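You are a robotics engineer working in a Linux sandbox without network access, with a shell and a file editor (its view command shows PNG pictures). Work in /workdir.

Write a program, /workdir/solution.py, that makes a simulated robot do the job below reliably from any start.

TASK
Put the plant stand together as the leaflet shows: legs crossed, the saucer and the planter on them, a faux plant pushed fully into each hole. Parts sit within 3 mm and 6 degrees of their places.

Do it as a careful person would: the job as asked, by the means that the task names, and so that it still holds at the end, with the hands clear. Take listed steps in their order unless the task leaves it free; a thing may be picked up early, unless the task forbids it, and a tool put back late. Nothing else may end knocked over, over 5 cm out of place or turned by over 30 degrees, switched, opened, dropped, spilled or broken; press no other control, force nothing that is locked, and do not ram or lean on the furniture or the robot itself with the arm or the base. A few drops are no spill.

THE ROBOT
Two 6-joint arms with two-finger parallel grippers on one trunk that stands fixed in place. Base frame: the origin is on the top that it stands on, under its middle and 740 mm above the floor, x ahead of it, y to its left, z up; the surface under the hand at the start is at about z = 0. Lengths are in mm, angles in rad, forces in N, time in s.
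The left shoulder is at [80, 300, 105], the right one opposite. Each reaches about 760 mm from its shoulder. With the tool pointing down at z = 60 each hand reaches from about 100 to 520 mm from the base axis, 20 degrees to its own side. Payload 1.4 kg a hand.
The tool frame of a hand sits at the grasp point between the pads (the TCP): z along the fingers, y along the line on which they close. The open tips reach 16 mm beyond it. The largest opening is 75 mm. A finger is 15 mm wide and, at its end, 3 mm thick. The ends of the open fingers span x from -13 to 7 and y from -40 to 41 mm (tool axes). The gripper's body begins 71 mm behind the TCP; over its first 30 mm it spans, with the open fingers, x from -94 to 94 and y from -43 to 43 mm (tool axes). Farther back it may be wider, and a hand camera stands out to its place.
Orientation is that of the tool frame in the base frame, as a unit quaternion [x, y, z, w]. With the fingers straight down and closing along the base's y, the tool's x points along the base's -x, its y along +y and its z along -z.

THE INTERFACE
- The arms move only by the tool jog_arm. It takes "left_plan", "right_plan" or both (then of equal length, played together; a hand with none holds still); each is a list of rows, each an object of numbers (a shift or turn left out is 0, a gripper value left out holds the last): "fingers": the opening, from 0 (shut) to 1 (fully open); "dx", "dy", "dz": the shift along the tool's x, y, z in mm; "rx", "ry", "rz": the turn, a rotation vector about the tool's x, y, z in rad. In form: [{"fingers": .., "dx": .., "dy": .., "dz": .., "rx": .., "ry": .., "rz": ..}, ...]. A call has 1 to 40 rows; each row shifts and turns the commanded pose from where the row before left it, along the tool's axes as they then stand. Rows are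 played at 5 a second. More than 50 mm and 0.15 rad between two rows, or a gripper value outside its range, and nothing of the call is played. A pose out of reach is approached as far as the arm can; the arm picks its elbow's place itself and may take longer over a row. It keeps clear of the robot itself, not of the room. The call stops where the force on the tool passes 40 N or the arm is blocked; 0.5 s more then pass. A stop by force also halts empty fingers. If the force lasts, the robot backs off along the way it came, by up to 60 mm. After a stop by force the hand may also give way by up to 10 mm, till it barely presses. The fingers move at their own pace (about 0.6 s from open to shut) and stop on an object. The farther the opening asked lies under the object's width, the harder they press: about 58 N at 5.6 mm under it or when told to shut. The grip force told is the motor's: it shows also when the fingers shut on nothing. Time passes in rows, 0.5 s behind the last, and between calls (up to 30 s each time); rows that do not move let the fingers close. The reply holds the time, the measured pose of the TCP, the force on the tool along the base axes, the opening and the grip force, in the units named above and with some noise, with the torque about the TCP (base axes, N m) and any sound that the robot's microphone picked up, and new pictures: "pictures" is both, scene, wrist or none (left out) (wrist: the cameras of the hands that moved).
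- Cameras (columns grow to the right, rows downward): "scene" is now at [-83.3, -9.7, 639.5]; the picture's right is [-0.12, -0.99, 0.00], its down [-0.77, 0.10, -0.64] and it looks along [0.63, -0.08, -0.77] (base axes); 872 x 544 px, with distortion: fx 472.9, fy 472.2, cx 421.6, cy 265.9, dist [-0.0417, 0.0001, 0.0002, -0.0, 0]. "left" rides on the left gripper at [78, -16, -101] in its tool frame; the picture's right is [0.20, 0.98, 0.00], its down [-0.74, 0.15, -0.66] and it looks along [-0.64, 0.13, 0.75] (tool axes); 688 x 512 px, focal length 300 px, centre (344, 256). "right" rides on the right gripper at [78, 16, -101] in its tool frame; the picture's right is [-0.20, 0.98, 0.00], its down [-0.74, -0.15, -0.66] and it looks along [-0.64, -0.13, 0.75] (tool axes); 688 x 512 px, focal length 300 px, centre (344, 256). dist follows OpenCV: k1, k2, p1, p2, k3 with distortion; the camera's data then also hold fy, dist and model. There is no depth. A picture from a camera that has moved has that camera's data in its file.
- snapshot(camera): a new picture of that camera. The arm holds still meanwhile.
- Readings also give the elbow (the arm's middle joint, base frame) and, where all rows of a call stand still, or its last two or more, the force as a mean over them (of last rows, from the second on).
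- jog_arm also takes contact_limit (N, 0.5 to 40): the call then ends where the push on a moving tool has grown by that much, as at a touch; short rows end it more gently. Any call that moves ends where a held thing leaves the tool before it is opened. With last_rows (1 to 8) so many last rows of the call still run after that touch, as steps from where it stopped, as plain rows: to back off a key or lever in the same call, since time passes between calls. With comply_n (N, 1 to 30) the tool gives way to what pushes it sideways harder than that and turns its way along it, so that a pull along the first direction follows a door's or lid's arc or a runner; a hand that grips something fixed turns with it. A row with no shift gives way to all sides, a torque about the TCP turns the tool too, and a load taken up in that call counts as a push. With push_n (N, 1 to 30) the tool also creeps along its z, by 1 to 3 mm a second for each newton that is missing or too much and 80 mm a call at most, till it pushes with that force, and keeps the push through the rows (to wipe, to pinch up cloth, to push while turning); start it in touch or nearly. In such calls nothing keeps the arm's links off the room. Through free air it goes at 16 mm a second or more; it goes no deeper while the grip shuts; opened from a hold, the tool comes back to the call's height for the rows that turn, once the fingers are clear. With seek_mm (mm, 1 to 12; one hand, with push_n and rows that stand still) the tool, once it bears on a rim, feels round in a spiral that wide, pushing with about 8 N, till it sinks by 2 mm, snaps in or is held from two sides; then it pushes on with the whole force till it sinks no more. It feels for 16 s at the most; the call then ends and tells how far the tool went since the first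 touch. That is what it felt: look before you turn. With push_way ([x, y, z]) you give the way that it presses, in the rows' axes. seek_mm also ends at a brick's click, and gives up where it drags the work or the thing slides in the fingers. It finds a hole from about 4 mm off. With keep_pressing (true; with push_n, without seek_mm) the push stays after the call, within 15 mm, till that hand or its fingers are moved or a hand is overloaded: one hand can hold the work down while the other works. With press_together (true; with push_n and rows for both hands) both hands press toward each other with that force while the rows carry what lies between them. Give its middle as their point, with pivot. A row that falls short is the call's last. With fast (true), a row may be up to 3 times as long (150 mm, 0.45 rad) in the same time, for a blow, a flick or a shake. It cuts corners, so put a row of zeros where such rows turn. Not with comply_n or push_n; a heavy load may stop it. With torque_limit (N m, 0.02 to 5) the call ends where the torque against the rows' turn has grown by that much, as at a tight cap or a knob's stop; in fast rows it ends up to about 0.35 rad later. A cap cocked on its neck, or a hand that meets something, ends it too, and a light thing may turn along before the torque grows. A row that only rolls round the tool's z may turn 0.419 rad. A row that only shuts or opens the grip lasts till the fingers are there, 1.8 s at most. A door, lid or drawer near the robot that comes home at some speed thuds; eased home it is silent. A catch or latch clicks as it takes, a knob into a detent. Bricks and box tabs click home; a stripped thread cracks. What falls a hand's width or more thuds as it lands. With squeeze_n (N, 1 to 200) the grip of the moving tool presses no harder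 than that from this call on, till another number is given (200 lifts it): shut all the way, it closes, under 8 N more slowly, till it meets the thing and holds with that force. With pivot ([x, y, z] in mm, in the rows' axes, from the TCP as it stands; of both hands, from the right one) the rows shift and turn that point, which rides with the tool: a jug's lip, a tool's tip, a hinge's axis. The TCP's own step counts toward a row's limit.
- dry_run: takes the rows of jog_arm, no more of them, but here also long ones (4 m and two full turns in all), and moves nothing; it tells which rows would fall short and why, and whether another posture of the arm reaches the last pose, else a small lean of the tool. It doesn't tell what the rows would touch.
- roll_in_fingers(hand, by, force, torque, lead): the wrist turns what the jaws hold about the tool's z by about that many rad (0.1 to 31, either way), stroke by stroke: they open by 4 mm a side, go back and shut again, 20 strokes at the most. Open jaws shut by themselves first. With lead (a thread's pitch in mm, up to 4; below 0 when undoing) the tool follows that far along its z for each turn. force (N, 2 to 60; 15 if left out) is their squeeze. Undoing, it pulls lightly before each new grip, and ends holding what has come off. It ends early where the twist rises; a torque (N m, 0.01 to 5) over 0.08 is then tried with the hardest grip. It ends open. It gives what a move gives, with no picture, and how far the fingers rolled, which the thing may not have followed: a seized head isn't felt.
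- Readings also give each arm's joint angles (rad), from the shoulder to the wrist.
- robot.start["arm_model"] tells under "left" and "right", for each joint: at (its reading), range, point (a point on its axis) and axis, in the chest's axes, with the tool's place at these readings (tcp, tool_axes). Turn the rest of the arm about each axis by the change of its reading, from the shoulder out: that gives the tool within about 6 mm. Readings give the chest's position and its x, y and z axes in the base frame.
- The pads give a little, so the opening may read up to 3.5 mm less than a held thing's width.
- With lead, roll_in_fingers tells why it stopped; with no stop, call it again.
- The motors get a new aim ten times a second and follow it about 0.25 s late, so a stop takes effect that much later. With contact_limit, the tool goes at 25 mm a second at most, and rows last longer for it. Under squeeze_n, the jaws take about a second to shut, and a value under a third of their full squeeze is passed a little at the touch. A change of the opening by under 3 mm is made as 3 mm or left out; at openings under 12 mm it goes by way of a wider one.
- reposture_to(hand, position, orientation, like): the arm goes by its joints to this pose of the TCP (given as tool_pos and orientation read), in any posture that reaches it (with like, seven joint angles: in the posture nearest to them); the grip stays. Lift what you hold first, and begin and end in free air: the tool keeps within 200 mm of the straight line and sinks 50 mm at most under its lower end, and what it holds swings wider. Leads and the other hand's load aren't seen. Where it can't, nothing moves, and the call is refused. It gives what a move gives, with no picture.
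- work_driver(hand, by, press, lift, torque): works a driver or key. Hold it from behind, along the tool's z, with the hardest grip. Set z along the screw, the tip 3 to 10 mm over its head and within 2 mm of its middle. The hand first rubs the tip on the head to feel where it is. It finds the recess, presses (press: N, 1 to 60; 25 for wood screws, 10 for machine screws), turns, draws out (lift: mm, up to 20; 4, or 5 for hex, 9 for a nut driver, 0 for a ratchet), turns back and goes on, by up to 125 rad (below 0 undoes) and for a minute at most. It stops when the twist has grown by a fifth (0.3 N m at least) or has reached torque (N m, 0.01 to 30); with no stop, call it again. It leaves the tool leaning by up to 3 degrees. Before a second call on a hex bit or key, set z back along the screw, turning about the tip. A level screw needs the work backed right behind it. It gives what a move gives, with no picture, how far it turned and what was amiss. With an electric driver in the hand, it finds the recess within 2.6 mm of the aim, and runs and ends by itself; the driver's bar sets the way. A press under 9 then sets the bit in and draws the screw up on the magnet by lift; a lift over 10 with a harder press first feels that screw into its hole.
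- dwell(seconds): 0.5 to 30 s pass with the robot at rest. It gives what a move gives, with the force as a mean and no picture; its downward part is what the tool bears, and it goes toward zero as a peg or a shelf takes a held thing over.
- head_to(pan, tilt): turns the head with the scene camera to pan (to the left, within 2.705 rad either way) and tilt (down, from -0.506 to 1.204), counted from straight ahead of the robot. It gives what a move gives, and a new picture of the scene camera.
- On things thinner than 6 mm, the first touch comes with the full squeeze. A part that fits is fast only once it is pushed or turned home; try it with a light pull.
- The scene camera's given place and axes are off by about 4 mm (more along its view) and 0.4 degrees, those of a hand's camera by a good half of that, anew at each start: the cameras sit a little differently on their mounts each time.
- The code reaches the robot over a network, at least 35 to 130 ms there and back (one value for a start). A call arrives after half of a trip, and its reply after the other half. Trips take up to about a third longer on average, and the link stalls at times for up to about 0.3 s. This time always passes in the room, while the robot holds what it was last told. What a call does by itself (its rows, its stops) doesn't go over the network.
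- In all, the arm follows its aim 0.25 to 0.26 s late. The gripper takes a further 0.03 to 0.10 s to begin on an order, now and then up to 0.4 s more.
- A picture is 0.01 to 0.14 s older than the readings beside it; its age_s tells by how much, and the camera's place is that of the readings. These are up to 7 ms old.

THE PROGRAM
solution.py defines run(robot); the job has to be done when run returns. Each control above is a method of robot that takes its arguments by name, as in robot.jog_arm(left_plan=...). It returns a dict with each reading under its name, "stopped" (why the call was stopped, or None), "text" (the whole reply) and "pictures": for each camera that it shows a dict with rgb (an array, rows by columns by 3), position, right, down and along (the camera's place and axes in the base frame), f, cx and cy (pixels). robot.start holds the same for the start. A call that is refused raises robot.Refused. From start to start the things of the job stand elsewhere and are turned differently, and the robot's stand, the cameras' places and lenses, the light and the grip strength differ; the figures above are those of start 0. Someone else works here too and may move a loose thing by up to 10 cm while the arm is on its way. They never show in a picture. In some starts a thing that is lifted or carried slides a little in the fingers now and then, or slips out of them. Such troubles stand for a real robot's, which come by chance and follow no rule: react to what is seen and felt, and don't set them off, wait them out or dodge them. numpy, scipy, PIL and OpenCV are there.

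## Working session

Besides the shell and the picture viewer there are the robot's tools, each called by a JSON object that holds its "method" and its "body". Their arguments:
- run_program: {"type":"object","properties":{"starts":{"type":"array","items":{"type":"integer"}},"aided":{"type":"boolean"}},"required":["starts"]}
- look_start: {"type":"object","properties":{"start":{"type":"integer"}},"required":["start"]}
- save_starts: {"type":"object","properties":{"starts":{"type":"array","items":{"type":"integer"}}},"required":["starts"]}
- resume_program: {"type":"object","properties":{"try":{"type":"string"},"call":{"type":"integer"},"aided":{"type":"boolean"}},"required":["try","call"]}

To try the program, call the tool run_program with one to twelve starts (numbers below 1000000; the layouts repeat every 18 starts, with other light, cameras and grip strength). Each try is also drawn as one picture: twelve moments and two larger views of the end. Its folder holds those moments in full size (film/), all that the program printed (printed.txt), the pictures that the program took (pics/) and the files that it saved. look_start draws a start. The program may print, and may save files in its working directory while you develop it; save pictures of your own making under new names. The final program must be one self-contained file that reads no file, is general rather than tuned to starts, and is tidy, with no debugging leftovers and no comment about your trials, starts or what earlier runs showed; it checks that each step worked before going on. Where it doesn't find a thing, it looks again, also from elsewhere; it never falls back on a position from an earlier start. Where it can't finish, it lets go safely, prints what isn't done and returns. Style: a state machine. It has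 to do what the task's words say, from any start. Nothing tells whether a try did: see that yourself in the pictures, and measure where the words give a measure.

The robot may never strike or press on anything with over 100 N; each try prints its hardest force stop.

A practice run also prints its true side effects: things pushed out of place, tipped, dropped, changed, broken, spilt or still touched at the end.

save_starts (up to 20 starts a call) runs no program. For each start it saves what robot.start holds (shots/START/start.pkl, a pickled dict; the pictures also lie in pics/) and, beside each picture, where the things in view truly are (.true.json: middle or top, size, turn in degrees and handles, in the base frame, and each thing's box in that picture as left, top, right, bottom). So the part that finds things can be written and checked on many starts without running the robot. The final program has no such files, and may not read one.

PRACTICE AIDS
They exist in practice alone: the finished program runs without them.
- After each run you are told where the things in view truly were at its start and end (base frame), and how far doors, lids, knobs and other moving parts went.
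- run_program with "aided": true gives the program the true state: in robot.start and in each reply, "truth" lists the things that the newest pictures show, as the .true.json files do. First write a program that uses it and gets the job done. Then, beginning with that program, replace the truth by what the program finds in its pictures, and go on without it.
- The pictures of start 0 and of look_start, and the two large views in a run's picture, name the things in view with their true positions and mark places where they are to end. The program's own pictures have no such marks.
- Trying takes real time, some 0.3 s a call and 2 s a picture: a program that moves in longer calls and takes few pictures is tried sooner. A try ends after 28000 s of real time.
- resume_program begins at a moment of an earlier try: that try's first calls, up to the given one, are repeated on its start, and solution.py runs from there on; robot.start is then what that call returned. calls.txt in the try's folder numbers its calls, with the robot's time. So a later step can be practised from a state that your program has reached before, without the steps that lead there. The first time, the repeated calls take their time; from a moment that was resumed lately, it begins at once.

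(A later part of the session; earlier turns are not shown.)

View /workdir/pics/a.png

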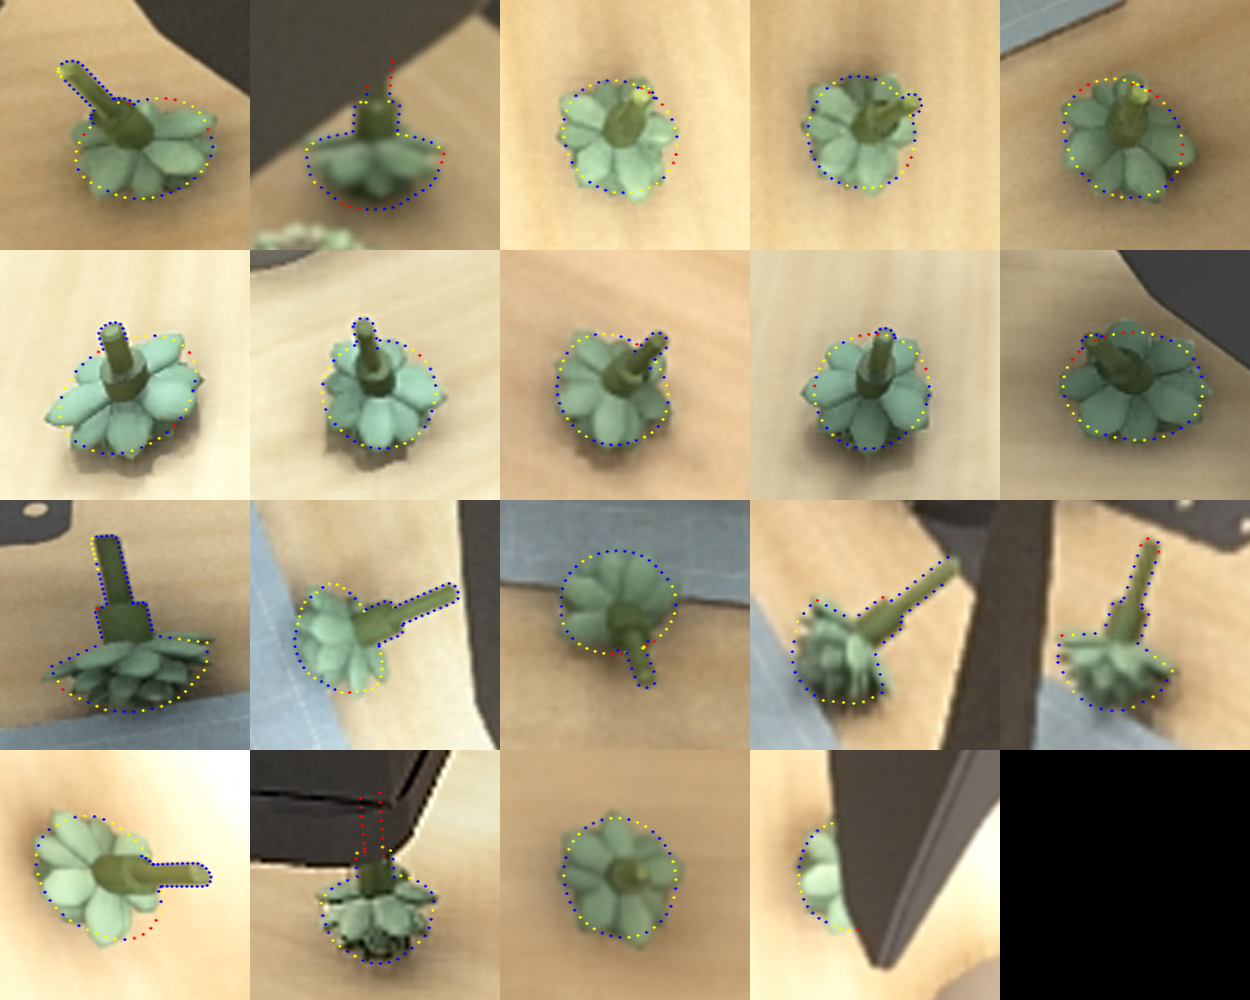

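```bash
cd /workdir; ls; wc -l src/*.py dev/*.py; cat src/a_geometry.py src/b_vision.py
```

```text
dev
pics
runs
shots
solution.py
src
start0
   156 src/a_geometry.py
   234 src/b_vision.py
    83 src/c_calib.py
   164 src/d_arm.py
   127 src/e_solids.py
   103 src/f_things.py
   123 src/g_paths.py
   212 src/h_find.py
   100 src/j_eyes.py
    30 src/k_grasps.py
    35 dev/cal.py
    20 dev/cal2.py
    19 dev/cam.py
    34 dev/col.py
    22 dev/devbase.py
    24 dev/e1.py
    19 dev/e10.py
    32 dev/e2.py
    20 dev/e3.py
    21 dev/e4.py
    17 dev/e5.py
    24 dev/e6.py
    23 dev/e7.py
    25 dev/e8.py
    19 dev/e9.py
    10 dev/fake.py
    61 dev/fing.py
    27 dev/fixloc.py
    86 dev/grid.py
     9 dev/h0.py
    22 dev/h1.py
    21 dev/h2.py
    11 dev/h3.py
     6 dev/h4.py
    18 dev/h5.py
     7 dev/h6.py
     8 dev/h7.py
    70 dev/kin.py
    46 dev/lib.py
    14 dev/p2.py
    12 dev/p3.py
    25 dev/p4.py
    21 dev/plane.py
    20 dev/plot.py
    13 dev/s1.py
    15 dev/sheet.py
     8 dev/t1.py
    10 dev/t2.py
    31 dev/t3.py
    14 dev/t4.py
    34 dev/v1.py
    14 dev/v2.py
    31 dev/v3.py
    22 dev/v4.py
    16 dev/v5.py
    70 dev/x1.py
     7 dev/x1r.py
  2465 total
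from functools import lru_cache
from itertools import product

import cv2
import numpy as np
from scipy.ndimage import map_coordinates
from scipy.sparse.csgraph import dijkstra
from scipy.spatial import ConvexHull

# ---------------------------------------------------------------- geometry

DEG = np.pi / 180
X, Y, Z = np.eye(3)


def rot(v):
    return cv2.Rodrigues(np.asarray(v, float))[0]


def rotvec(R):
    return cv2.Rodrigues(np.ascontiguousarray(R))[0].ravel()


def pose(R=None, p=(0, 0, 0)):
    """A 4 x 4 pose, or a stack of them."""
    R, p = np.eye(3) if R is None else np.asarray(R), np.asarray(p, float)
    T = np.zeros(np.broadcast_shapes(R.shape[:-2], p.shape[:-1]) + (4, 4))
    T[..., :3, :3], T[..., :3, 3], T[..., 3, 3] = R, p, 1
    return T


def shift(x=0.0, y=0.0, z=0.0):
    return pose(None, np.stack(np.broadcast_arrays(x, y, z), -1))


def turn(axis, angle):
    """The turn about the x, y or z axis (0, 1, 2) as a pose."""
    angle = np.asarray(angle, float)
    i, j = (axis + 1) % 3, (axis + 2) % 3
    T = np.zeros(angle.shape + (4, 4))
    T[..., axis, axis] = T[..., 3, 3] = 1
    T[..., i, i] = T[..., j, j] = np.cos(angle)
    T[..., j, i] = np.sin(angle)
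    T[..., i, j] = -T[..., j, i]
    return T


def inv(T):
    R = np.swapaxes(T[..., :3, :3], -1, -2)
    return pose(R, -(R @ T[..., :3, 3:])[..., 0])


def apply(T, P):
    """Points moved by a pose, or by each of a stack of poses."""
    origin = T[:3, 3] if T.ndim == 2 else T[..., None, :3, 3]
    return np.asarray(P, float) @ np.swapaxes(T[..., :3, :3], -1, -2) + origin


def nudge(T, x):
    """T turned by x[:3] about its own origin and shifted by x[3:], both in the outer axes."""
    return pose(rot(x[:3]) @ T[:3, :3], T[:3, 3] + x[3:])


def gap(A, B):
    """The nudge that takes A to B."""
    return np.r_[rotvec(B[:3, :3] @ A[:3, :3].T), B[:3, 3] - A[:3, 3]]


def norm(v):
    return np.linalg.norm(v, axis=-1)


def unit(v):
    return v / np.maximum(norm(v), 1e-12)[..., None]


def wrap(angle, period=2 * np.pi):
    return (angle + period / 2) % period - period / 2


def heading(T):
    return np.arctan2(T[1, 0], T[0, 0])


def tilt(T):
    return np.arccos(np.clip(T[2, 2], -1, 1))


def frame_of(right, down, along, position):
    U, _, V = np.linalg.svd(np.array([right, down, along], float).T)
    return pose(U @ V, position)


def from_quaternion(quaternion, position):
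    v, w = np.array(quaternion[:3], float), quaternion[3]
    return pose(rot(unit(v) * 2 * np.arctan2(norm(v), w)), position)


def spread(degrees, mm):
    """Standard deviations of a nudge."""
    return np.r_[np.broadcast_to(degrees, 3) * DEG, np.broadcast_to(mm, 3)]


# ---------------------------------------------------------------- kinematics
# Joints: yaw, shoulder, elbow, wrist pitch, wrist yaw, roll. At zero the upper arm stands
# upright and the tool points down. Positions count from the arm's own first joint.

SIDE = {'left': 1.0, 'right': -1.0}
LOW = np.array([-2.55, -1.535, -1.535, -3.106, -1.535, -2.059])
HIGH = np.array([2.55, 2.059, 1.483, -0.035, 1.535, 2.059])
AXES = (2, 1, 1, 1, 0, 2)
DOWN = pose(np.diag([-1.0, 1.0, -1.0]))
LINKS = np.array([shift(), shift(20), shift(z=264), shift(245, 0, 60), shift(z=-74), shift(),
                  DOWN @ shift(44, 0, 166.3)])


def arm_root(hand):
    return shift(60, 300 * SIDE[hand], 105)


def chain(q, links=LINKS):
    """The frames of the six links and of the tool, for one posture or a stack of them."""
    frames, T = [], links[0]
    for i, axis in enumerate(AXES):
        frames.append(T @ turn(axis, q[..., i]))
        T = frames[-1] @ links[i + 1]
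    return frames + [T]


def inverse_kinematics(T):
    """The posture for a tool pose of the ideal arm; NaN where it is too far."""
    wrist = T @ inv(LINKS[6])
    x, y, z = np.moveaxis(wrist[..., :3, 3], -1, 0)
    yaw = np.arctan2(y, x)
    M = turn(2, -yaw) @ wrist
    pitch = np.arctan2(M[..., 0, 2], M[..., 2, 2])
    r, z = np.hypot(x, y) - 20 + 74 * np.sin(pitch), z + 74 * np.cos(pitch)
    span = np.hypot(r, z)
    with np.errstate(invalid='ignore'):
        shoulder = np.arctan2(r, z) - np.arccos((264**2 + span**2 - 245**2 - 60**2) / (528 * span))
    fore = np.arctan2(60, 245) - np.arctan2(z - 264 * np.cos(shoulder), r - 264 * np.sin(shoulder))
    return np.stack([yaw, shoulder, fore - shoulder, wrap(pitch - fore + np.pi / 2) - np.pi / 2,
                     np.arcsin(np.clip(-M[..., 1, 2], -1, 1)),
                     np.arctan2(M[..., 1, 0], M[..., 1, 1])], -1)


def joint_room(q):
    """How far a posture is from the nearest joint limit."""
    return np.nan_to_num(np.minimum(q - LOW, HIGH - q).min(-1), nan=-1.0)


def tool_pose(position, azimuth=0.0, lean=0.0, side=0.0, roll=0.0):
    return (pose(None, position) @ turn(2, azimuth) @ turn(1, -np.asarray(lean)) @ turn(0, side)
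            @ turn(2, roll) @ DOWN)


# ---------------------------------------------------------------- pictures
# The world frame is the board's: its origin is the middle of the board's top, x points away
# from the robot. The grid printed on the board tells where each picture was taken from.

BOARD = np.array([150.0, 300.0])
GRID = 20.0
TABLE = -6.0
STEP = np.array([1e-4] * 3 + [1e-2] * 3)


class View:
    """A picture with its lens and its camera's pose T."""

    def __init__(self, camera, picture):
        self.camera = camera
        self.rgb = np.asarray(picture['rgb'])
        self.size = np.array(self.rgb.shape[1::-1])
        self.T = frame_of(*(picture[k] for k in ('right', 'down', 'along', 'position')))
        self.f = np.array([picture['f'], picture.get('fy', picture['f'])])
        self.c = np.array([picture['cx'], picture['cy']]) - 0.5
        self.k = np.array(picture.get('dist', np.zeros(5)), float)

    def distortion(self, p):
        x, y, k = p[..., 0], p[..., 1], self.k
        r = np.minimum(x * x + y * y, 4)
        skew = np.stack([2 * k[2] * x * y + k[3] * (r + 2 * x * x),
                         2 * k[3] * x * y + k[2] * (r + 2 * y * y)], -1)
        return (1 + r * (k[0] + r * (k[1] + r * k[4])))[..., None], skew

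    def project(self, P, T=None):
        Q = apply(inv(self.T if T is None else T), P)
        p = Q[..., :2] / np.maximum(Q[..., 2:], 1e-3)
        if self.k.any():
            gain, skew = self.distortion(p)
            p = p * gain + skew
        return p * self.f + self.c

    def rays(self, uv):
        """Directions in the camera's axes."""
        p = seen = (uv - self.c) / self.f
        for _ in range(5 if self.k.any() else 0):
            gain, skew = self.distortion(p)
            p = (seen - skew) / gain
        return np.concatenate([p, np.ones_like(p[..., :1])], -1)

    def inside(self, uv, border=3):
        return ((uv > border) & (uv < self.size - 1 - border)).all(-1)

    def pixels(self, stride=1):
        return np.stack(np.meshgrid(*(np.arange(0.0, n, stride) for n in self.size)), -1)

    def colours(self, blur=1.0):
        """Log red and log blue against green, and log green."""
        L = np.log(cv2.GaussianBlur(self.rgb.astype(np.float32), (0, 0), blur) + 4)
        return np.stack([L[..., 0] - L[..., 1], L[..., 2] - L[..., 1], L[..., 1]], -1)

    def top_view(self, image, xs, ys, z=0.0):
        """The image laid out on a level plane, rows along x; NaN where it doesn't reach."""
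        P = np.stack(np.broadcast_arrays(xs[:, None], ys[None], z), -1)
        uv = self.project(P).astype(np.float32)
        out = cv2.remap(image.astype(np.float32), uv, None, cv2.INTER_LINEAR)
        out[~self.inside(uv)] = np.nan
        return out


def on_plane(rays, T, z=0.0):
    d = rays @ T[:3, :3].T
    return T[:3, 3] + d * ((z - T[2, 3]) / np.minimum(d[..., 2], -1e-3))[..., None]


def board_pixels(view, slack):
    """The mask of the pixels that show the blue board."""
    colours = view.colours(1.5)
    blue, light = colours[..., 1] - colours[..., 0], colours[..., 2]
    near = (abs(on_plane(view.rays(view.pixels(4)), view.T)[..., :2]) < BOARD + slack).all(-1)
    near = cv2.resize(near.astype(np.uint8), tuple(view.size), interpolation=cv2.INTER_NEAREST) > 0
    near &= (light > np.percentile(light[::4, ::4], 90) - 1.1) & (colours[..., 1] > -0.22)
    if near.sum() < 1500:
        return np.zeros_like(near)
    return near & (blue > np.percentile(blue[near], 88) - 0.16)


def grid_points(view, mask):
    """Points on the thin bright lines under a mask, with the lines' normals."""
    mask = cv2.erode(mask.astype(np.uint8), np.ones((7, 7))) > 0
    if mask.sum() < 1000:
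        return np.zeros((0, 2)), np.zeros((0, 2))
    grey = np.log(view.rgb.astype(np.float32) @ np.float32([0.4, 0.45, 0.15]) + 8)
    grey = cv2.GaussianBlur(grey, (0, 0), 1.1)
    gx, gy, xx, yy, xy = (cv2.Sobel(grey, cv2.CV_32F, i, j) / (8 if i + j == 1 else 4)
                          for i, j in ((1, 0), (0, 1), (2, 0), (0, 2), (1, 1)))
    weight = np.maximum(-(xx + yy), 0) * mask
    angle = 0.5 * np.arctan2(cv2.GaussianBlur(-2 * xy * weight, (0, 0), 2.5),
                             cv2.GaussianBlur((yy - xx) * weight, (0, 0), 2.5))[mask]
    nx, ny = np.cos(angle), np.sin(angle)
    bend = -(xx[mask] * nx * nx + 2 * xy[mask] * nx * ny + yy[mask] * ny * ny)
    offset = (gx[mask] * nx + gy[mask] * ny) / np.maximum(bend, 1e-6)
    keep = (bend > max(6.3 * np.median(abs(xy[mask])), 0.001)) & (abs(offset) < 0.55)
    normals = np.c_[nx, ny][keep]
    return np.argwhere(mask)[keep, ::-1] + normals * offset[keep, None], normals


def square_to_grid(rays, planes, T, doubt):
    """A rough pose put right by the directions, the spacing and the phase of the grid lines."""
    x, rows, prior = np.zeros(3), np.arange(len(rays)), (0.5 / doubt[:3])**2
    for scale in (0.15, 0.1, 0.06, 0.04, 0.03, 0.03, 0.02, 0.02):
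        N = planes @ (rot(x) @ T[:3, :3]).T
        along = np.argmin(abs(N[:, :2]), 1)
        error, J = N[rows, along], np.cross(N, np.eye(3)[along])
        W = J.T / (1 + (error / scale)**2)**2
        x -= np.linalg.solve(W @ J + np.diag(prior), W @ error + prior * x)
    T = nudge(T, np.r_[x, 0, 0, 0])
    P = on_plane(rays, T)[:, :2] - T[:2, 3]
    weight = np.exp(-(norm(P - np.median(P, 0)) / 130)**2) * (abs(error) < 0.12)
    scales = 1 + np.linspace(-1.5, 1.5, 81) * doubt[5] / T[2, 3]
    waves = np.array([np.exp(2j * np.pi / GRID * np.outer(scales, P[along != a, a]))
                      @ weight[along != a] for a in (0, 1)])
    best = np.argmax(abs(waves).sum(0))
    xy = T[:2, 3] + wrap(-np.angle(waves[:, best]) * GRID / (2 * np.pi) - T[:2, 3], GRID)
    return pose(T[:3, :3], np.r_[xy, T[2, 3] * scales[best]])


def locate_on_grid(view, doubt):
    """The camera's pose, up to whole grid cells, and its information matrix; or None.

    doubt: how far off the pose that the view came with may be.
    """
    view.board = board_pixels(view, doubt[3])
    uv, normals = grid_points(view, view.board)
    if len(uv) < 200:
        return None
    rays = view.rays(uv)
    planes = unit(np.cross(rays, view.rays(uv + normals[:, ::-1] * [1, -1])))
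    T = square_to_grid(rays, planes, view.T, doubt) if doubt[3] > GRID / 4 else view.T
    N = abs(planes @ T[:3, :3].T)[:, :2]
    keep = N.min(1) < 0.15
    uv, normals, rays, across = uv[keep], normals[keep], rays[keep], np.argmax(N[keep], 1)
    if len(uv) < 200:
        return None
    P, rows = on_plane(rays, T), np.arange(len(uv))
    remote, start, prior = norm(P - np.median(P, 0)), T, np.diag(doubt**-2.0)
    for scale, radius in ((4, 70), (3, 100), (2, 150), (1.5, 220), (1, 320), (0.7, 900), (0.6, 900), (0.6, 900)):
        P = on_plane(rays, T)
        P[rows, across] -= wrap(P[rows, across], GRID)
        error, *moved = (((view.project(P, nudge(T, x)) - uv) * normals).sum(1)
                         for x in np.r_[[np.zeros(6)], np.diag(STEP)])
        J = (np.array(moved) - error).T / STEP
        W = J.T / (1 + (error / scale)**2)**2 * (remote < radius) * 2 / scale
        T = nudge(T, -np.linalg.solve(W @ J + prior, W @ error + prior @ gap(start, T)))
    fitting = abs(error) < 1
    if fitting.mean() < 0.7 or np.bincount(across[fitting], minlength=2).min() < 40:
        return None
    T[:2, 3] = view.T[:2, 3] + wrap(T[:2, 3] - view.T[:2, 3], GRID)
    return T, W @ J + prior


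def cell_shift(views):
    """The shift by whole grid cells that best fits the board's outline in these views."""
    xs, ys = np.arange(-228.0, 230, 4), np.arange(-378.0, 380, 4)
    evidence = 0
    for view in views:
        colours = view.colours(1.5)
        tint = colours - np.median(colours[view.board], 0)
        blue = tint[..., 1] - tint[..., 0]
        votes = (3.0 * (abs(blue) < 0.1) - (blue < -0.25)) * (tint[..., 2] > -0.5)
        evidence = evidence + np.nan_to_num(view.top_view(votes, xs, ys))
    shifts = GRID * np.array([(i, j) for i in range(-3, 4) for j in range(-3, 4)])
    scores = [evidence[abs(xs + x) < BOARD[0]][:, abs(ys + y) < BOARD[1]].sum() - np.hypot(x, y)
              for x, y in shifts]
    return shifts[np.argmax(scores)]


def find_board(view):
    """The board's rough pose in the frame that the view is given in."""
    colours, cell, best = view.colours(1.5), 6.0, (-np.inf, None)
    axis = np.arange(-900, 900, cell)
    blue = view.top_view(colours[..., 1] - colours[..., 0], axis + 350, axis, -TABLE)
    blue = np.nan_to_num(np.clip(blue - np.nanmedian(blue), -0.1, 0.45))
    for angle in np.arange(-88, 90, 2.0):
        M = cv2.getRotationMatrix2D((len(axis) / 2,) * 2, -angle, 1)
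        turned = cv2.warpAffine(blue, M, blue.shape)
        inner, outer = (cv2.boxFilter(turned, -1, tuple((2 * (BOARD[::-1] + m) // cell).astype(int) | 1),
                                      normalize=False) for m in (0, 30))
        score = np.where(np.hypot(axis[:, None], axis) < 350, 3 * inner - 2 * outer, -np.inf)
        i, j = np.unravel_index(np.argmax(score), score.shape)
        if score[i, j] > best[0]:
            best = score[i, j], shift(350, 0, -TABLE) @ turn(2, angle * DEG) @ shift(axis[i], axis[j])
    return best[1]


def strongest_edges(image, uv, normals, reach):
    """Where an image falls most steeply along each normal, and by how much per pixel."""
    steps = np.arange(-reach - 1, reach + 1.1, 0.5)
    line = uv[:, None] + steps[:, None] * normals[:, None]
    values = map_coordinates(image, [line[..., 1], line[..., 0]], order=1, mode='nearest')
    fall = values[:, :-2] - values[:, 2:]
    k = 1 + np.argmax(fall[:, 1:-1] * (1 - 0.5 * (steps[2:-2] / (reach + 1))**2), 1)
    a, b, c = (fall[np.arange(len(k)), k + i] for i in (-1, 0, 1))
    offset = steps[k + 1] + np.clip(0.25 * (a - c) / np.minimum(a - 2 * b + c, -1e-9), -0.5, 0.5)
    return offset, b


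def camera_mount(hand):
    s = SIDE[hand]
    return frame_of([0.203 * s, 0.9792, 0], [-0.7388, 0.1532 * s, -0.6563],
                    [-0.6427, 0.1333 * s, 0.7545], [78.2, -16.2 * s, -100.3])


FINGER_OUTLINE = np.array([[-29.93, 37.43, -16], [-5.8, 37.43, 15.39], [6.26, 37.43, 15.01],
                           [6.26, 40.09, 15.01], [6.71, 44.57, -12.28], [6.77, 58.22, -45]])


def fit_mount(hand, views):
    """The pose of a hand's camera on its tool, from the outline of the open fingers."""
    dark = -cv2.GaussianBlur(np.mean([v.rgb.mean(2) for v in views], 0), (0, 0), 0.7)
    pieces = [(a + t * (b - a), b - a) for a, b, n in zip(FINGER_OUTLINE, FINGER_OUTLINE[1:], (14, 4, 2, 14, 14))
              for t in 0.08 + 0.84 * (np.arange(n) + 0.5) / n]
    P, D = (np.r_[np.array(part), np.array(part) * [1, -1, 1]] for part in zip(*pieces))
    side, project = np.sign(P[:, 1:2]), views[0].project
    nominal, x, prior = camera_mount(hand), np.zeros(6), (0.3 / spread(0.2, 2.5))**2
    for reach in (14, 14, 10, 6, 4, 3, 2, 2):
        uv = project(P, nudge(nominal, x))
        normals = unit(project(P + 0.01 * D, nudge(nominal, x)) - uv)[:, ::-1] * [1, -1] * side
        offset, fall = strongest_edges(dark, uv, normals, reach)
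        J = np.array([((project(P, nudge(nominal, x + d)) - uv) * normals).sum(1)
                      for d in np.diag(STEP)]).T / STEP
        dx = np.zeros(6)
        for _ in range(5):
            W = J.T * (fall > 8) / (1 + ((offset - J @ dx) / max(0.4, reach / 5))**2)
            dx = np.linalg.solve(W @ J + np.diag(prior), W @ offset - prior * x)
        x += dx
    return nudge(nominal, x)
```

```bash
cd /workdir; cat src/c_calib.py src/d_arm.py src/e_solids.py
```

```text
# ---------------------------------------------------------------- calibration

class Calibration:
    """Where the tool truly is. Learned from the hand camera's poses on the grid.

    The unknowns are a nudge of each link, the share of a joint's lag behind its command that
    is give in its gear, and how far the joints sag under the arm's weight.
    """

    def __init__(self, hand, base):
        self.root = base @ arm_root(hand)
        self.mount = camera_mount(hand)
        links = np.tile(spread(0.5, 0.3), (7, 1))
        links[0], links[6] = spread(1.5, 7), spread(0.2, 0.7)
        links[np.arange(6), AXES] = 2.5 * DEG
        self.expected = np.r_[np.zeros(42), 0.33, 0.05, 0.03, 0.04, 0.15, 0.11,
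                              np.array([0, 0.8, 0.1, 0.3, 0.3, 0]) * DEG]
        self.prior = np.r_[links.ravel(), [0.05] * 6, [0.005] * 6]**-2.0
        self.samples = []
        self.adopt(self.expected)

    def adopt(self, x):
        self.x, self.give, self.sag = x, x[42:48], x[48:]
        self.links = LINKS @ [nudge(np.eye(4), link) for link in x[:42].reshape(7, 6)]
        self.links[0] = self.root @ self.links[0]

    @staticmethod
    def weight(q):
        """The pull of gravity on each joint, roughly and as a share of its most."""
        upper, fore, hand = np.moveaxis(np.cumsum(q[..., 1:4], -1), -1, 0)
        wrist = -np.sin(hand) * np.cos(q[..., 4])
        elbow = 0.75 * np.cos(fore - 0.24) + 0.25 * wrist
        return np.stack([0 * hand, 0.65 * np.sin(upper) + 0.35 * elbow, elbow, wrist,
                         -np.cos(hand) * np.sin(q[..., 4]), 0 * hand], -1)

    def posture(self, read, sent):
        return read - self.give * (sent - read)

    def frames(self, q):
        return chain(q + self.sag * self.weight(q), self.links)

    def tool(self, q):
        return self.frames(q)[6]

    def solve(self, T, rounds=4):
        """The postures that put the tool at T."""
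        ideal = inv(self.root) @ T
        for _ in range(rounds):
            q = np.clip(inverse_kinematics(ideal), LOW - 0.2, HIGH + 0.2)
            ideal = chain(q)[6] @ inv(self.tool(q)) @ T
        q = inverse_kinematics(ideal)
        missed = norm(self.tool(q)[..., :3, 3] - T[..., :3, 3]) > 1
        return np.where(missed[..., None], np.nan, q)

    def fit(self, wrapped=False):
        """Fit the samples, the newest ones most closely. Wrapped: whole grid cells don't count."""
        read, sent, seen, information = map(np.array, zip(*self.samples))
        age = np.minimum(np.arange(len(read))[::-1], 0 if wrapped else 6)
        floor = np.outer(1.0 if wrapped else 0.25 + age / 8, spread(0.08, 0.5))[..., None]**2 * np.eye(6)
        W = np.linalg.inv(np.linalg.inv(information) + floor)
        for blur in (1e4, 1e4, 100, 10, 1, 1) if wrapped else (1, 1):
            q = self.posture(read, sent)
            frames = self.frames(q)
            camera = frames[6] @ self.mount
            error = np.array([gap(a, b) for a, b in zip(camera, seen)])
            if wrapped:
                error[:, 3:5] = wrap(error[:, 3:5], GRID)
            J = np.zeros((len(q), 6, 54))
            for i, F in enumerate(frames):
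                axes = (F @ turn(AXES[i], -q[:, i]) if i < 6 else F)[:, :3, :3]
                J[:, :3, 6 * i:6 * i + 3] = J[:, 3:, 6 * i + 3:6 * i + 6] = axes
                J[:, 3:, 6 * i:6 * i + 3] = np.cross(axes, camera[:, :3, 3:] - F[:, :3, 3:], axis=1)
            joints = J[..., 6 * np.arange(6) + AXES]
            J[..., 42:48], J[..., 48:] = joints * (read - sent)[:, None], joints * self.weight(q)[:, None]
            V = np.linalg.inv(np.linalg.inv(W) + np.diag([0, 0, 0, blur - 1, blur - 1, 0]))
            misfit = np.einsum('ni,nij,nj->n', error, V, error)
            JV = np.swapaxes(J, 1, 2) @ (V / (1 + misfit / max(30, 3 * np.median(misfit)))[:, None, None])
            self.adopt(self.x + np.linalg.solve((JV @ J).sum(0) + np.diag(self.prior),
                                                (JV @ error[..., None]).sum(0)[:, 0]
                                                - self.prior * (self.x - self.expected)))
        return error


# ---------------------------------------------------------------- arms
# Friction gives each joint a dead band. A joint is moved by commanding it past the band's edge
# and is then left with its command in the band's middle. For a small step the command only
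# flicks past the edge, as a joint that is dragged breaks loose with a jump.

FRICTION = np.array([0.65, 1.15, 1.1, 1.3, 1.15, 0.85]) * DEG
SUBSETS = (np.arange(1, 64)[:, None] >> np.arange(6)) & 1
OPENING = 75.0


class Trouble(Exception):
    """A step that didn't work out."""


class Arm:
    """One arm: its readings, its command and what is known of its joints' dead bands."""

    def __init__(self, hand, base, reply):
        self.hand = hand
        self.model = Calibration(hand, base)
        self.bias, self.band = np.zeros(6), FRICTION.copy()
        self.sent = None
        self.adrift = True
        self.held = None
        self.take(reply)

    def take(self, reply):
        value = lambda key: reply[f'{self.hand}_{key}']
        T = from_quaternion(value('orientation'), value('tool_pos'))
        self.read = inverse_kinematics(inv(arm_root(self.hand)) @ T)
        self.width, self.force = value('width'), np.array(value('contact_force'))
        if self.sent is None:
            self.sent = self.read.copy()

    @property
    def q(self):
        return self.model.posture(self.read, self.sent)

    @property
    def T(self):
        return self.model.tool(self.q)

    def jacobian(self, point):
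        frames = self.model.frames(self.q)
        axes = np.array([F[:3, axis] for F, axis in zip(frames, AXES)])
        return np.c_[axes, np.cross(axes, [apply(frames[6], point) - F[:3, 3] for F in frames[:6]])].T

    def drag(self, path, pace):
        """Commands that drag the joints along a path of postures, and the way each goes last."""
        commands, way, last = [self.sent], np.zeros(6), self.q
        for q in path:
            way = np.where(abs(q - last) > 0.15 * DEG, np.sign(q - last), way)
            lead = self.bias + 0.85 * way * self.band
            commands += [last + lead, q + lead] if norm(q - last) > 0.1 else [q + lead]
            last = q
        return rows_through([*commands, commands[-1], commands[-1], last + self.bias], pace), way

    def best_step(self, goal, point, allowed):
        """The joint step toward a goal that does best, given that each moved joint scatters."""
        local = pose(None, point)
        J, error = self.jacobian(point) / allowed[:, None], gap(self.T @ local, goal @ local) / allowed
        K = J * SUBSETS[:, None]
        KT = np.swapaxes(K, 1, 2)
        steps = np.linalg.solve(KT @ K + np.eye(6) / (3 * DEG)**2, KT @ error[:, None])[..., 0]
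        scatter = np.minimum(0.06 * DEG + 0.25 * abs(steps), 0.2 * DEG) * SUBSETS
        return steps[np.argmin(norm(error - steps @ J.T)**2 + scatter**2 @ norm(J.T)**2)]

    def flick(self, step):
        """Commands that move the joints by a small step, and the share of it that each passes on."""
        small = abs(step) < 0.35 * DEG
        share = np.where(small, 0.35, 0.85)
        middle = self.q + self.bias + step
        peak = self.q + self.bias + np.sign(step) * self.band + step / share
        rows = [peak, middle] if small.all() else [peak] + [np.where(small, middle, peak)] * 2 + [middle]
        return rows_through([self.sent, *rows], 45), share

    def learn(self, way, shortfall):
        """Shift the dead bands' edges by what the joints fell short in the way they went."""
        shortfall = np.clip(shortfall, -0.6 * DEG, 0.6 * DEG) * abs(way)
        self.bias = np.clip(self.bias + 0.25 * way * shortfall, -3 * DEG, 3 * DEG)
        self.band = np.clip(self.band + 0.3 * shortfall, 0.5 * FRICTION, 2 * FRICTION)


def rows_through(commands, pace):
    """Joint commands filled in, so that the tool goes about pace mm a row at the most."""
    commands, rows = np.clip(commands, LOW, HIGH), []
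    for a, b in zip(commands, commands[1:]):
        T = chain(np.linspace(a, b, 9))[6]
        moves = np.array([gap(A, B) for A, B in zip(T, T[1:])])
        count = 8 * max(norm(moves[:, 3:]).max(), 320 * norm(moves[:, :3]).max()) / pace
        rows += list(np.linspace(a, b, int(count) + 2)[1:])
    return rows


class Rig:
    """Both arms and the three cameras, in the board's frame."""

    def __init__(self, robot, base, reply):
        self.robot, self.base, self.reply = robot, base, reply
        self.arms = [Arm(hand, base, reply) for hand in SIDE]

    def take(self, reply):
        self.reply = reply
        for arm in self.arms:
            arm.take(reply)

    def play(self, commands, rest=0, first=(), **options):
        """Send each arm of a dict its list of joint commands."""
        plans = {}
        for arm, rows in commands.items():
            T = chain(np.array([arm.sent, *rows]))[6]
            plans[arm] = [dict(zip(('rx', 'ry', 'rz', 'dx', 'dy', 'dz'), gap(np.eye(4), D).tolist()))
                          for D in inv(T[:-1]) @ T[1:]]
        length = max(map(len, plans.values())) + rest
        for arm, plan in plans.items():
            plan += [{} for _ in range(length - len(plan))]
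            plan[0].update(first)
            arm.sent = [arm.sent, *commands[arm]][-1]
        for k in range(0, length, 40):
            rows = {f'{arm.hand}_plan': plan[k:k + 40] for arm, plan in plans.items()}
            self.take(self.robot.jog_arm(**rows, **options))
            if self.reply['stopped'] or 'out of reach' in self.reply['text']:
                for arm in plans:
                    arm.sent, arm.adrift = arm.read.copy(), True
                raise Trouble(f'the arm was stopped: {self.reply["stopped"] or "out of reach"}')

    def anchor(self, arm):
        """Give the arm its own pose as an absolute command, so that the command is known."""
        arm.sent = np.clip(arm.read, LOW + 0.01, HIGH - 0.01)
        T = arm_root(arm.hand) @ chain(arm.sent)[6]
        v = rotvec(T[:3, :3])
        quaternion = np.r_[unit(v) * np.sin(norm(v) / 2), np.cos(norm(v) / 2)]
        self.take(self.robot.reposture_to(hand=arm.hand, position=T[:3, 3].tolist(),
                                          orientation=quaternion.tolist()))
        arm.adrift = False

    def follow(self, paths, pace=35):
        """Move each arm of a dict along its path of postures."""
        drags = {arm: arm.drag(path, pace) for arm, path in paths.items()}
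        self.play({arm: rows for arm, (rows, _) in drags.items()})
        for arm, (_, way) in drags.items():
            arm.learn(way, (paths[arm][-1] - arm.q) * way)

    def step(self, arm, goal, point, allowed, free=True):
        """One small step of a point of the tool toward where goal puts it."""
        before, step = arm.q, arm.best_step(goal, point, allowed)
        rows, share = arm.flick(step)
        self.play({arm: rows})
        if free:
            arm.learn(np.sign(step), (step - (arm.q - before)) * np.sign(step) / share)

    def settle(self, arm, goal, point=np.zeros(3), allowed=spread(1, 1), tries=8):
        """Step till a point of the tool is as near its goal as allowed. Returns the error."""
        local = pose(None, point)
        for left in range(tries, -1, -1):
            error = gap(arm.T @ local, goal @ local)
            if not left or max(norm((error / allowed).reshape(2, 3))) < 1:
                return error
            self.step(arm, goal, point, allowed)

    def grip(self, arm, width, force=200):
        self.play({arm: []}, 6, {'fingers': float(np.clip(width / OPENING, 0, 1))}, squeeze_n=force)


# ---------------------------------------------------------------- solids

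class Hull:
    """A convex solid, given by its corners."""

    def __init__(self, corners):
        self.corners = np.array(corners, float)
        hull = ConvexHull(self.corners)
        self.planes, self.faces = np.unique(hull.equations.round(5), axis=0), hull.simplices

    def distance(self, P):
        return (P @ self.planes[:, :3].T + self.planes[:, 3]).max(-1)

    def blocks(self, eye, P):
        a, b = (Q @ self.planes[:, :3].T + self.planes[:, 3] for Q in (eye, P))
        t = a / np.where(a == b, 1e-9, a - b)
        return np.where(a >= b, t, 0).max(-1).clip(0) < np.where(a < b, t, 1).min(-1).clip(None, 1)

    def skin(self, pitch):
        """Points on the surface, about pitch apart."""
        edges, faces = [self.corners], []
        for triangle in self.corners[self.faces]:
            n = int(2 * np.ptp(triangle, axis=0).max() / pitch) + 2
            share = np.array([(i, j, n - i - j) for i in range(n + 1) for j in range(n + 1 - i)]) / n
            edges.append(share[share.min(1) == 0] @ triangle)
            faces.append(share @ triangle)
        P = np.concatenate(edges + faces)
        return P[np.unique(np.floor(P / pitch), axis=0, return_index=True)[1]]


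def box(x, y, z):
    return Hull(list(product(x, y, z)))


def circles(profile, count):
    """Points round the z axis for each (radius, z) of a profile."""
    angles = np.linspace(0, 2 * np.pi, count, endpoint=False)
    return np.array([(r * np.cos(a), r * np.sin(a), z) for r, z in profile for a in angles])


class Ring:
    """An upright tube about the z axis, or with no bore a cylinder."""

    def __init__(self, bore, radius, bottom, top):
        self.bore, self.radius, self.bottom, self.top = bore, radius, bottom, top
        self.corners = circles([(radius, bottom), (radius, top)], 72)

    def distance(self, P):
        r, z = norm(P[..., :2]), P[..., 2]
        across = np.maximum(r - self.radius, self.bore - r if self.bore else -np.inf)
        along = np.maximum(self.bottom - z, z - self.top)
        return np.hypot(across.clip(0), along.clip(0)) + np.maximum(across, along).clip(None, 0)

    def blocks(self, eye, P):
        d = P - eye + 1e-9
        a, b = (d[:, :2]**2).sum(1), d[:, :2] @ eye[:2]
        root = np.sqrt(np.maximum(b * b - a * (eye[:2] @ eye[:2] - self.radius**2), 0))
        low, high = np.sort([(z - eye[2]) / d[:, 2] for z in (self.bottom, self.top)], 0)
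        enter, leave = np.maximum((-b - root) / a, low).clip(0), np.minimum((root - b) / a, high).clip(None, 1)
        widest = np.maximum(*(norm(eye[:2] + t[:, None] * d[:, :2]) for t in (enter, leave)))
        return (enter < leave) & (widest > self.bore)

    def skin(self, pitch):
        P = []
        for r in np.linspace(self.radius, self.bore, int((self.radius - self.bore) / pitch) + 1):
            levels = np.linspace(self.bottom, self.top, int((self.top - self.bottom) / pitch) * (r == self.radius) + 2)
            P.append(circles([(r, z) for z in levels], int(2 * np.pi * r / pitch) + 4))
        return np.concatenate(P)


def distance(bodies, P, reach=25.0):
    """The distance of points from the nearest of some (solid, pose) pairs, as far as reach."""
    flat = P.reshape(-1, 3)
    out, (x, y, z) = np.full(len(flat), reach), np.array(flat.T, np.float32, order='C')
    for solid, T in bodies:
        corners = apply(T, solid.corners)
        low, high = corners.min(0) - reach, corners.max(0) + reach
        near = np.flatnonzero((x > low[0]) & (x < high[0]) & (y > low[1]) & (y < high[1]) & (z < high[2]) & (z > low[2]))
        if len(near):
            out[near] = np.minimum(out[near], solid.distance(apply(inv(T), flat[near])))
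    return out.reshape(P.shape[:-1])


def hidden(bodies, eye, P, slack=1.5):
    """Which points some (solid, pose) pairs hide from the eye."""
    P, out = P + slack * unit(eye - P), np.zeros(len(P), bool)
    for solid, T in bodies:
        out |= solid.blocks(apply(inv(T), eye), apply(inv(T), P))
    return out


# A finger by its sections: z, its back edge's x and its thickness.
FINGER_SECTIONS = ((15.4, -6, 2.8), (-14, -29, 7.2), (-36, -56, 17), (-58, -94, 25), (-70, -94, 25))
FINGER = {side: [Hull([(x, side * y, z) for z, back, thick in pair for x in (back, 6.6) for y in (0, thick)])
                 for pair in zip(FINGER_SECTIONS, FINGER_SECTIONS[1:])] for side in (1, -1)}
PALM = [(box((-94, 6), (-43, 43), (-90, -68)), shift()), (Ring(0, 30, -150, -88), shift(-44)),
        (box((-96, -66), (-25, 25), (-110, -88)), shift()), (box((-16, 70), (-9, 9), (-128, -108)), shift())]
CAMERA_CASE = box((-18, 18), (-18, 18), (-30, 2))
# The links, each with its frame's number.
LIMBS = [(0, Ring(0, 48, -105, 45)), (1, box((-32, 32), (-34, 34), (0, 190))),
         (1, box((-42, 42), (-48, 48), (190, 306))), (2, box((-30, 280), (-32, 32), (25, 95))),
         (3, box((-35, 35), (-42, 42), (-40, 35))), (3, box((-35, 82), (-32, 32), (-105, -40)))]
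LIMB_SKINS = [(i, solid.skin(25)) for i, solid in LIMBS[2:]]


def hand_bodies(hand, width):
    fingers = [(piece, shift(y=side * width / 2)) for side in FINGER for piece in FINGER[side]]
    return fingers + PALM + [(CAMERA_CASE, camera_mount(hand))]


@lru_cache(maxsize=None)
def solid_skin(solid, pitch):
    return solid.skin(pitch)


def hand_skin(hand, width):
    tips = [FINGER[side][0] for side in FINGER]
    return np.concatenate([apply(T, solid_skin(solid, 5 if solid in tips else 12))
                           for solid, T in hand_bodies(hand, width)])


def arm_bodies(arm, q=None, width=None):
    frames = arm.model.frames(arm.q if q is None else q)
    return ([(solid, frames[i]) for i, solid in LIMBS]
            + [(solid, frames[6] @ T) for solid, T in hand_bodies(arm.hand, arm.width if width is None else width)])
```

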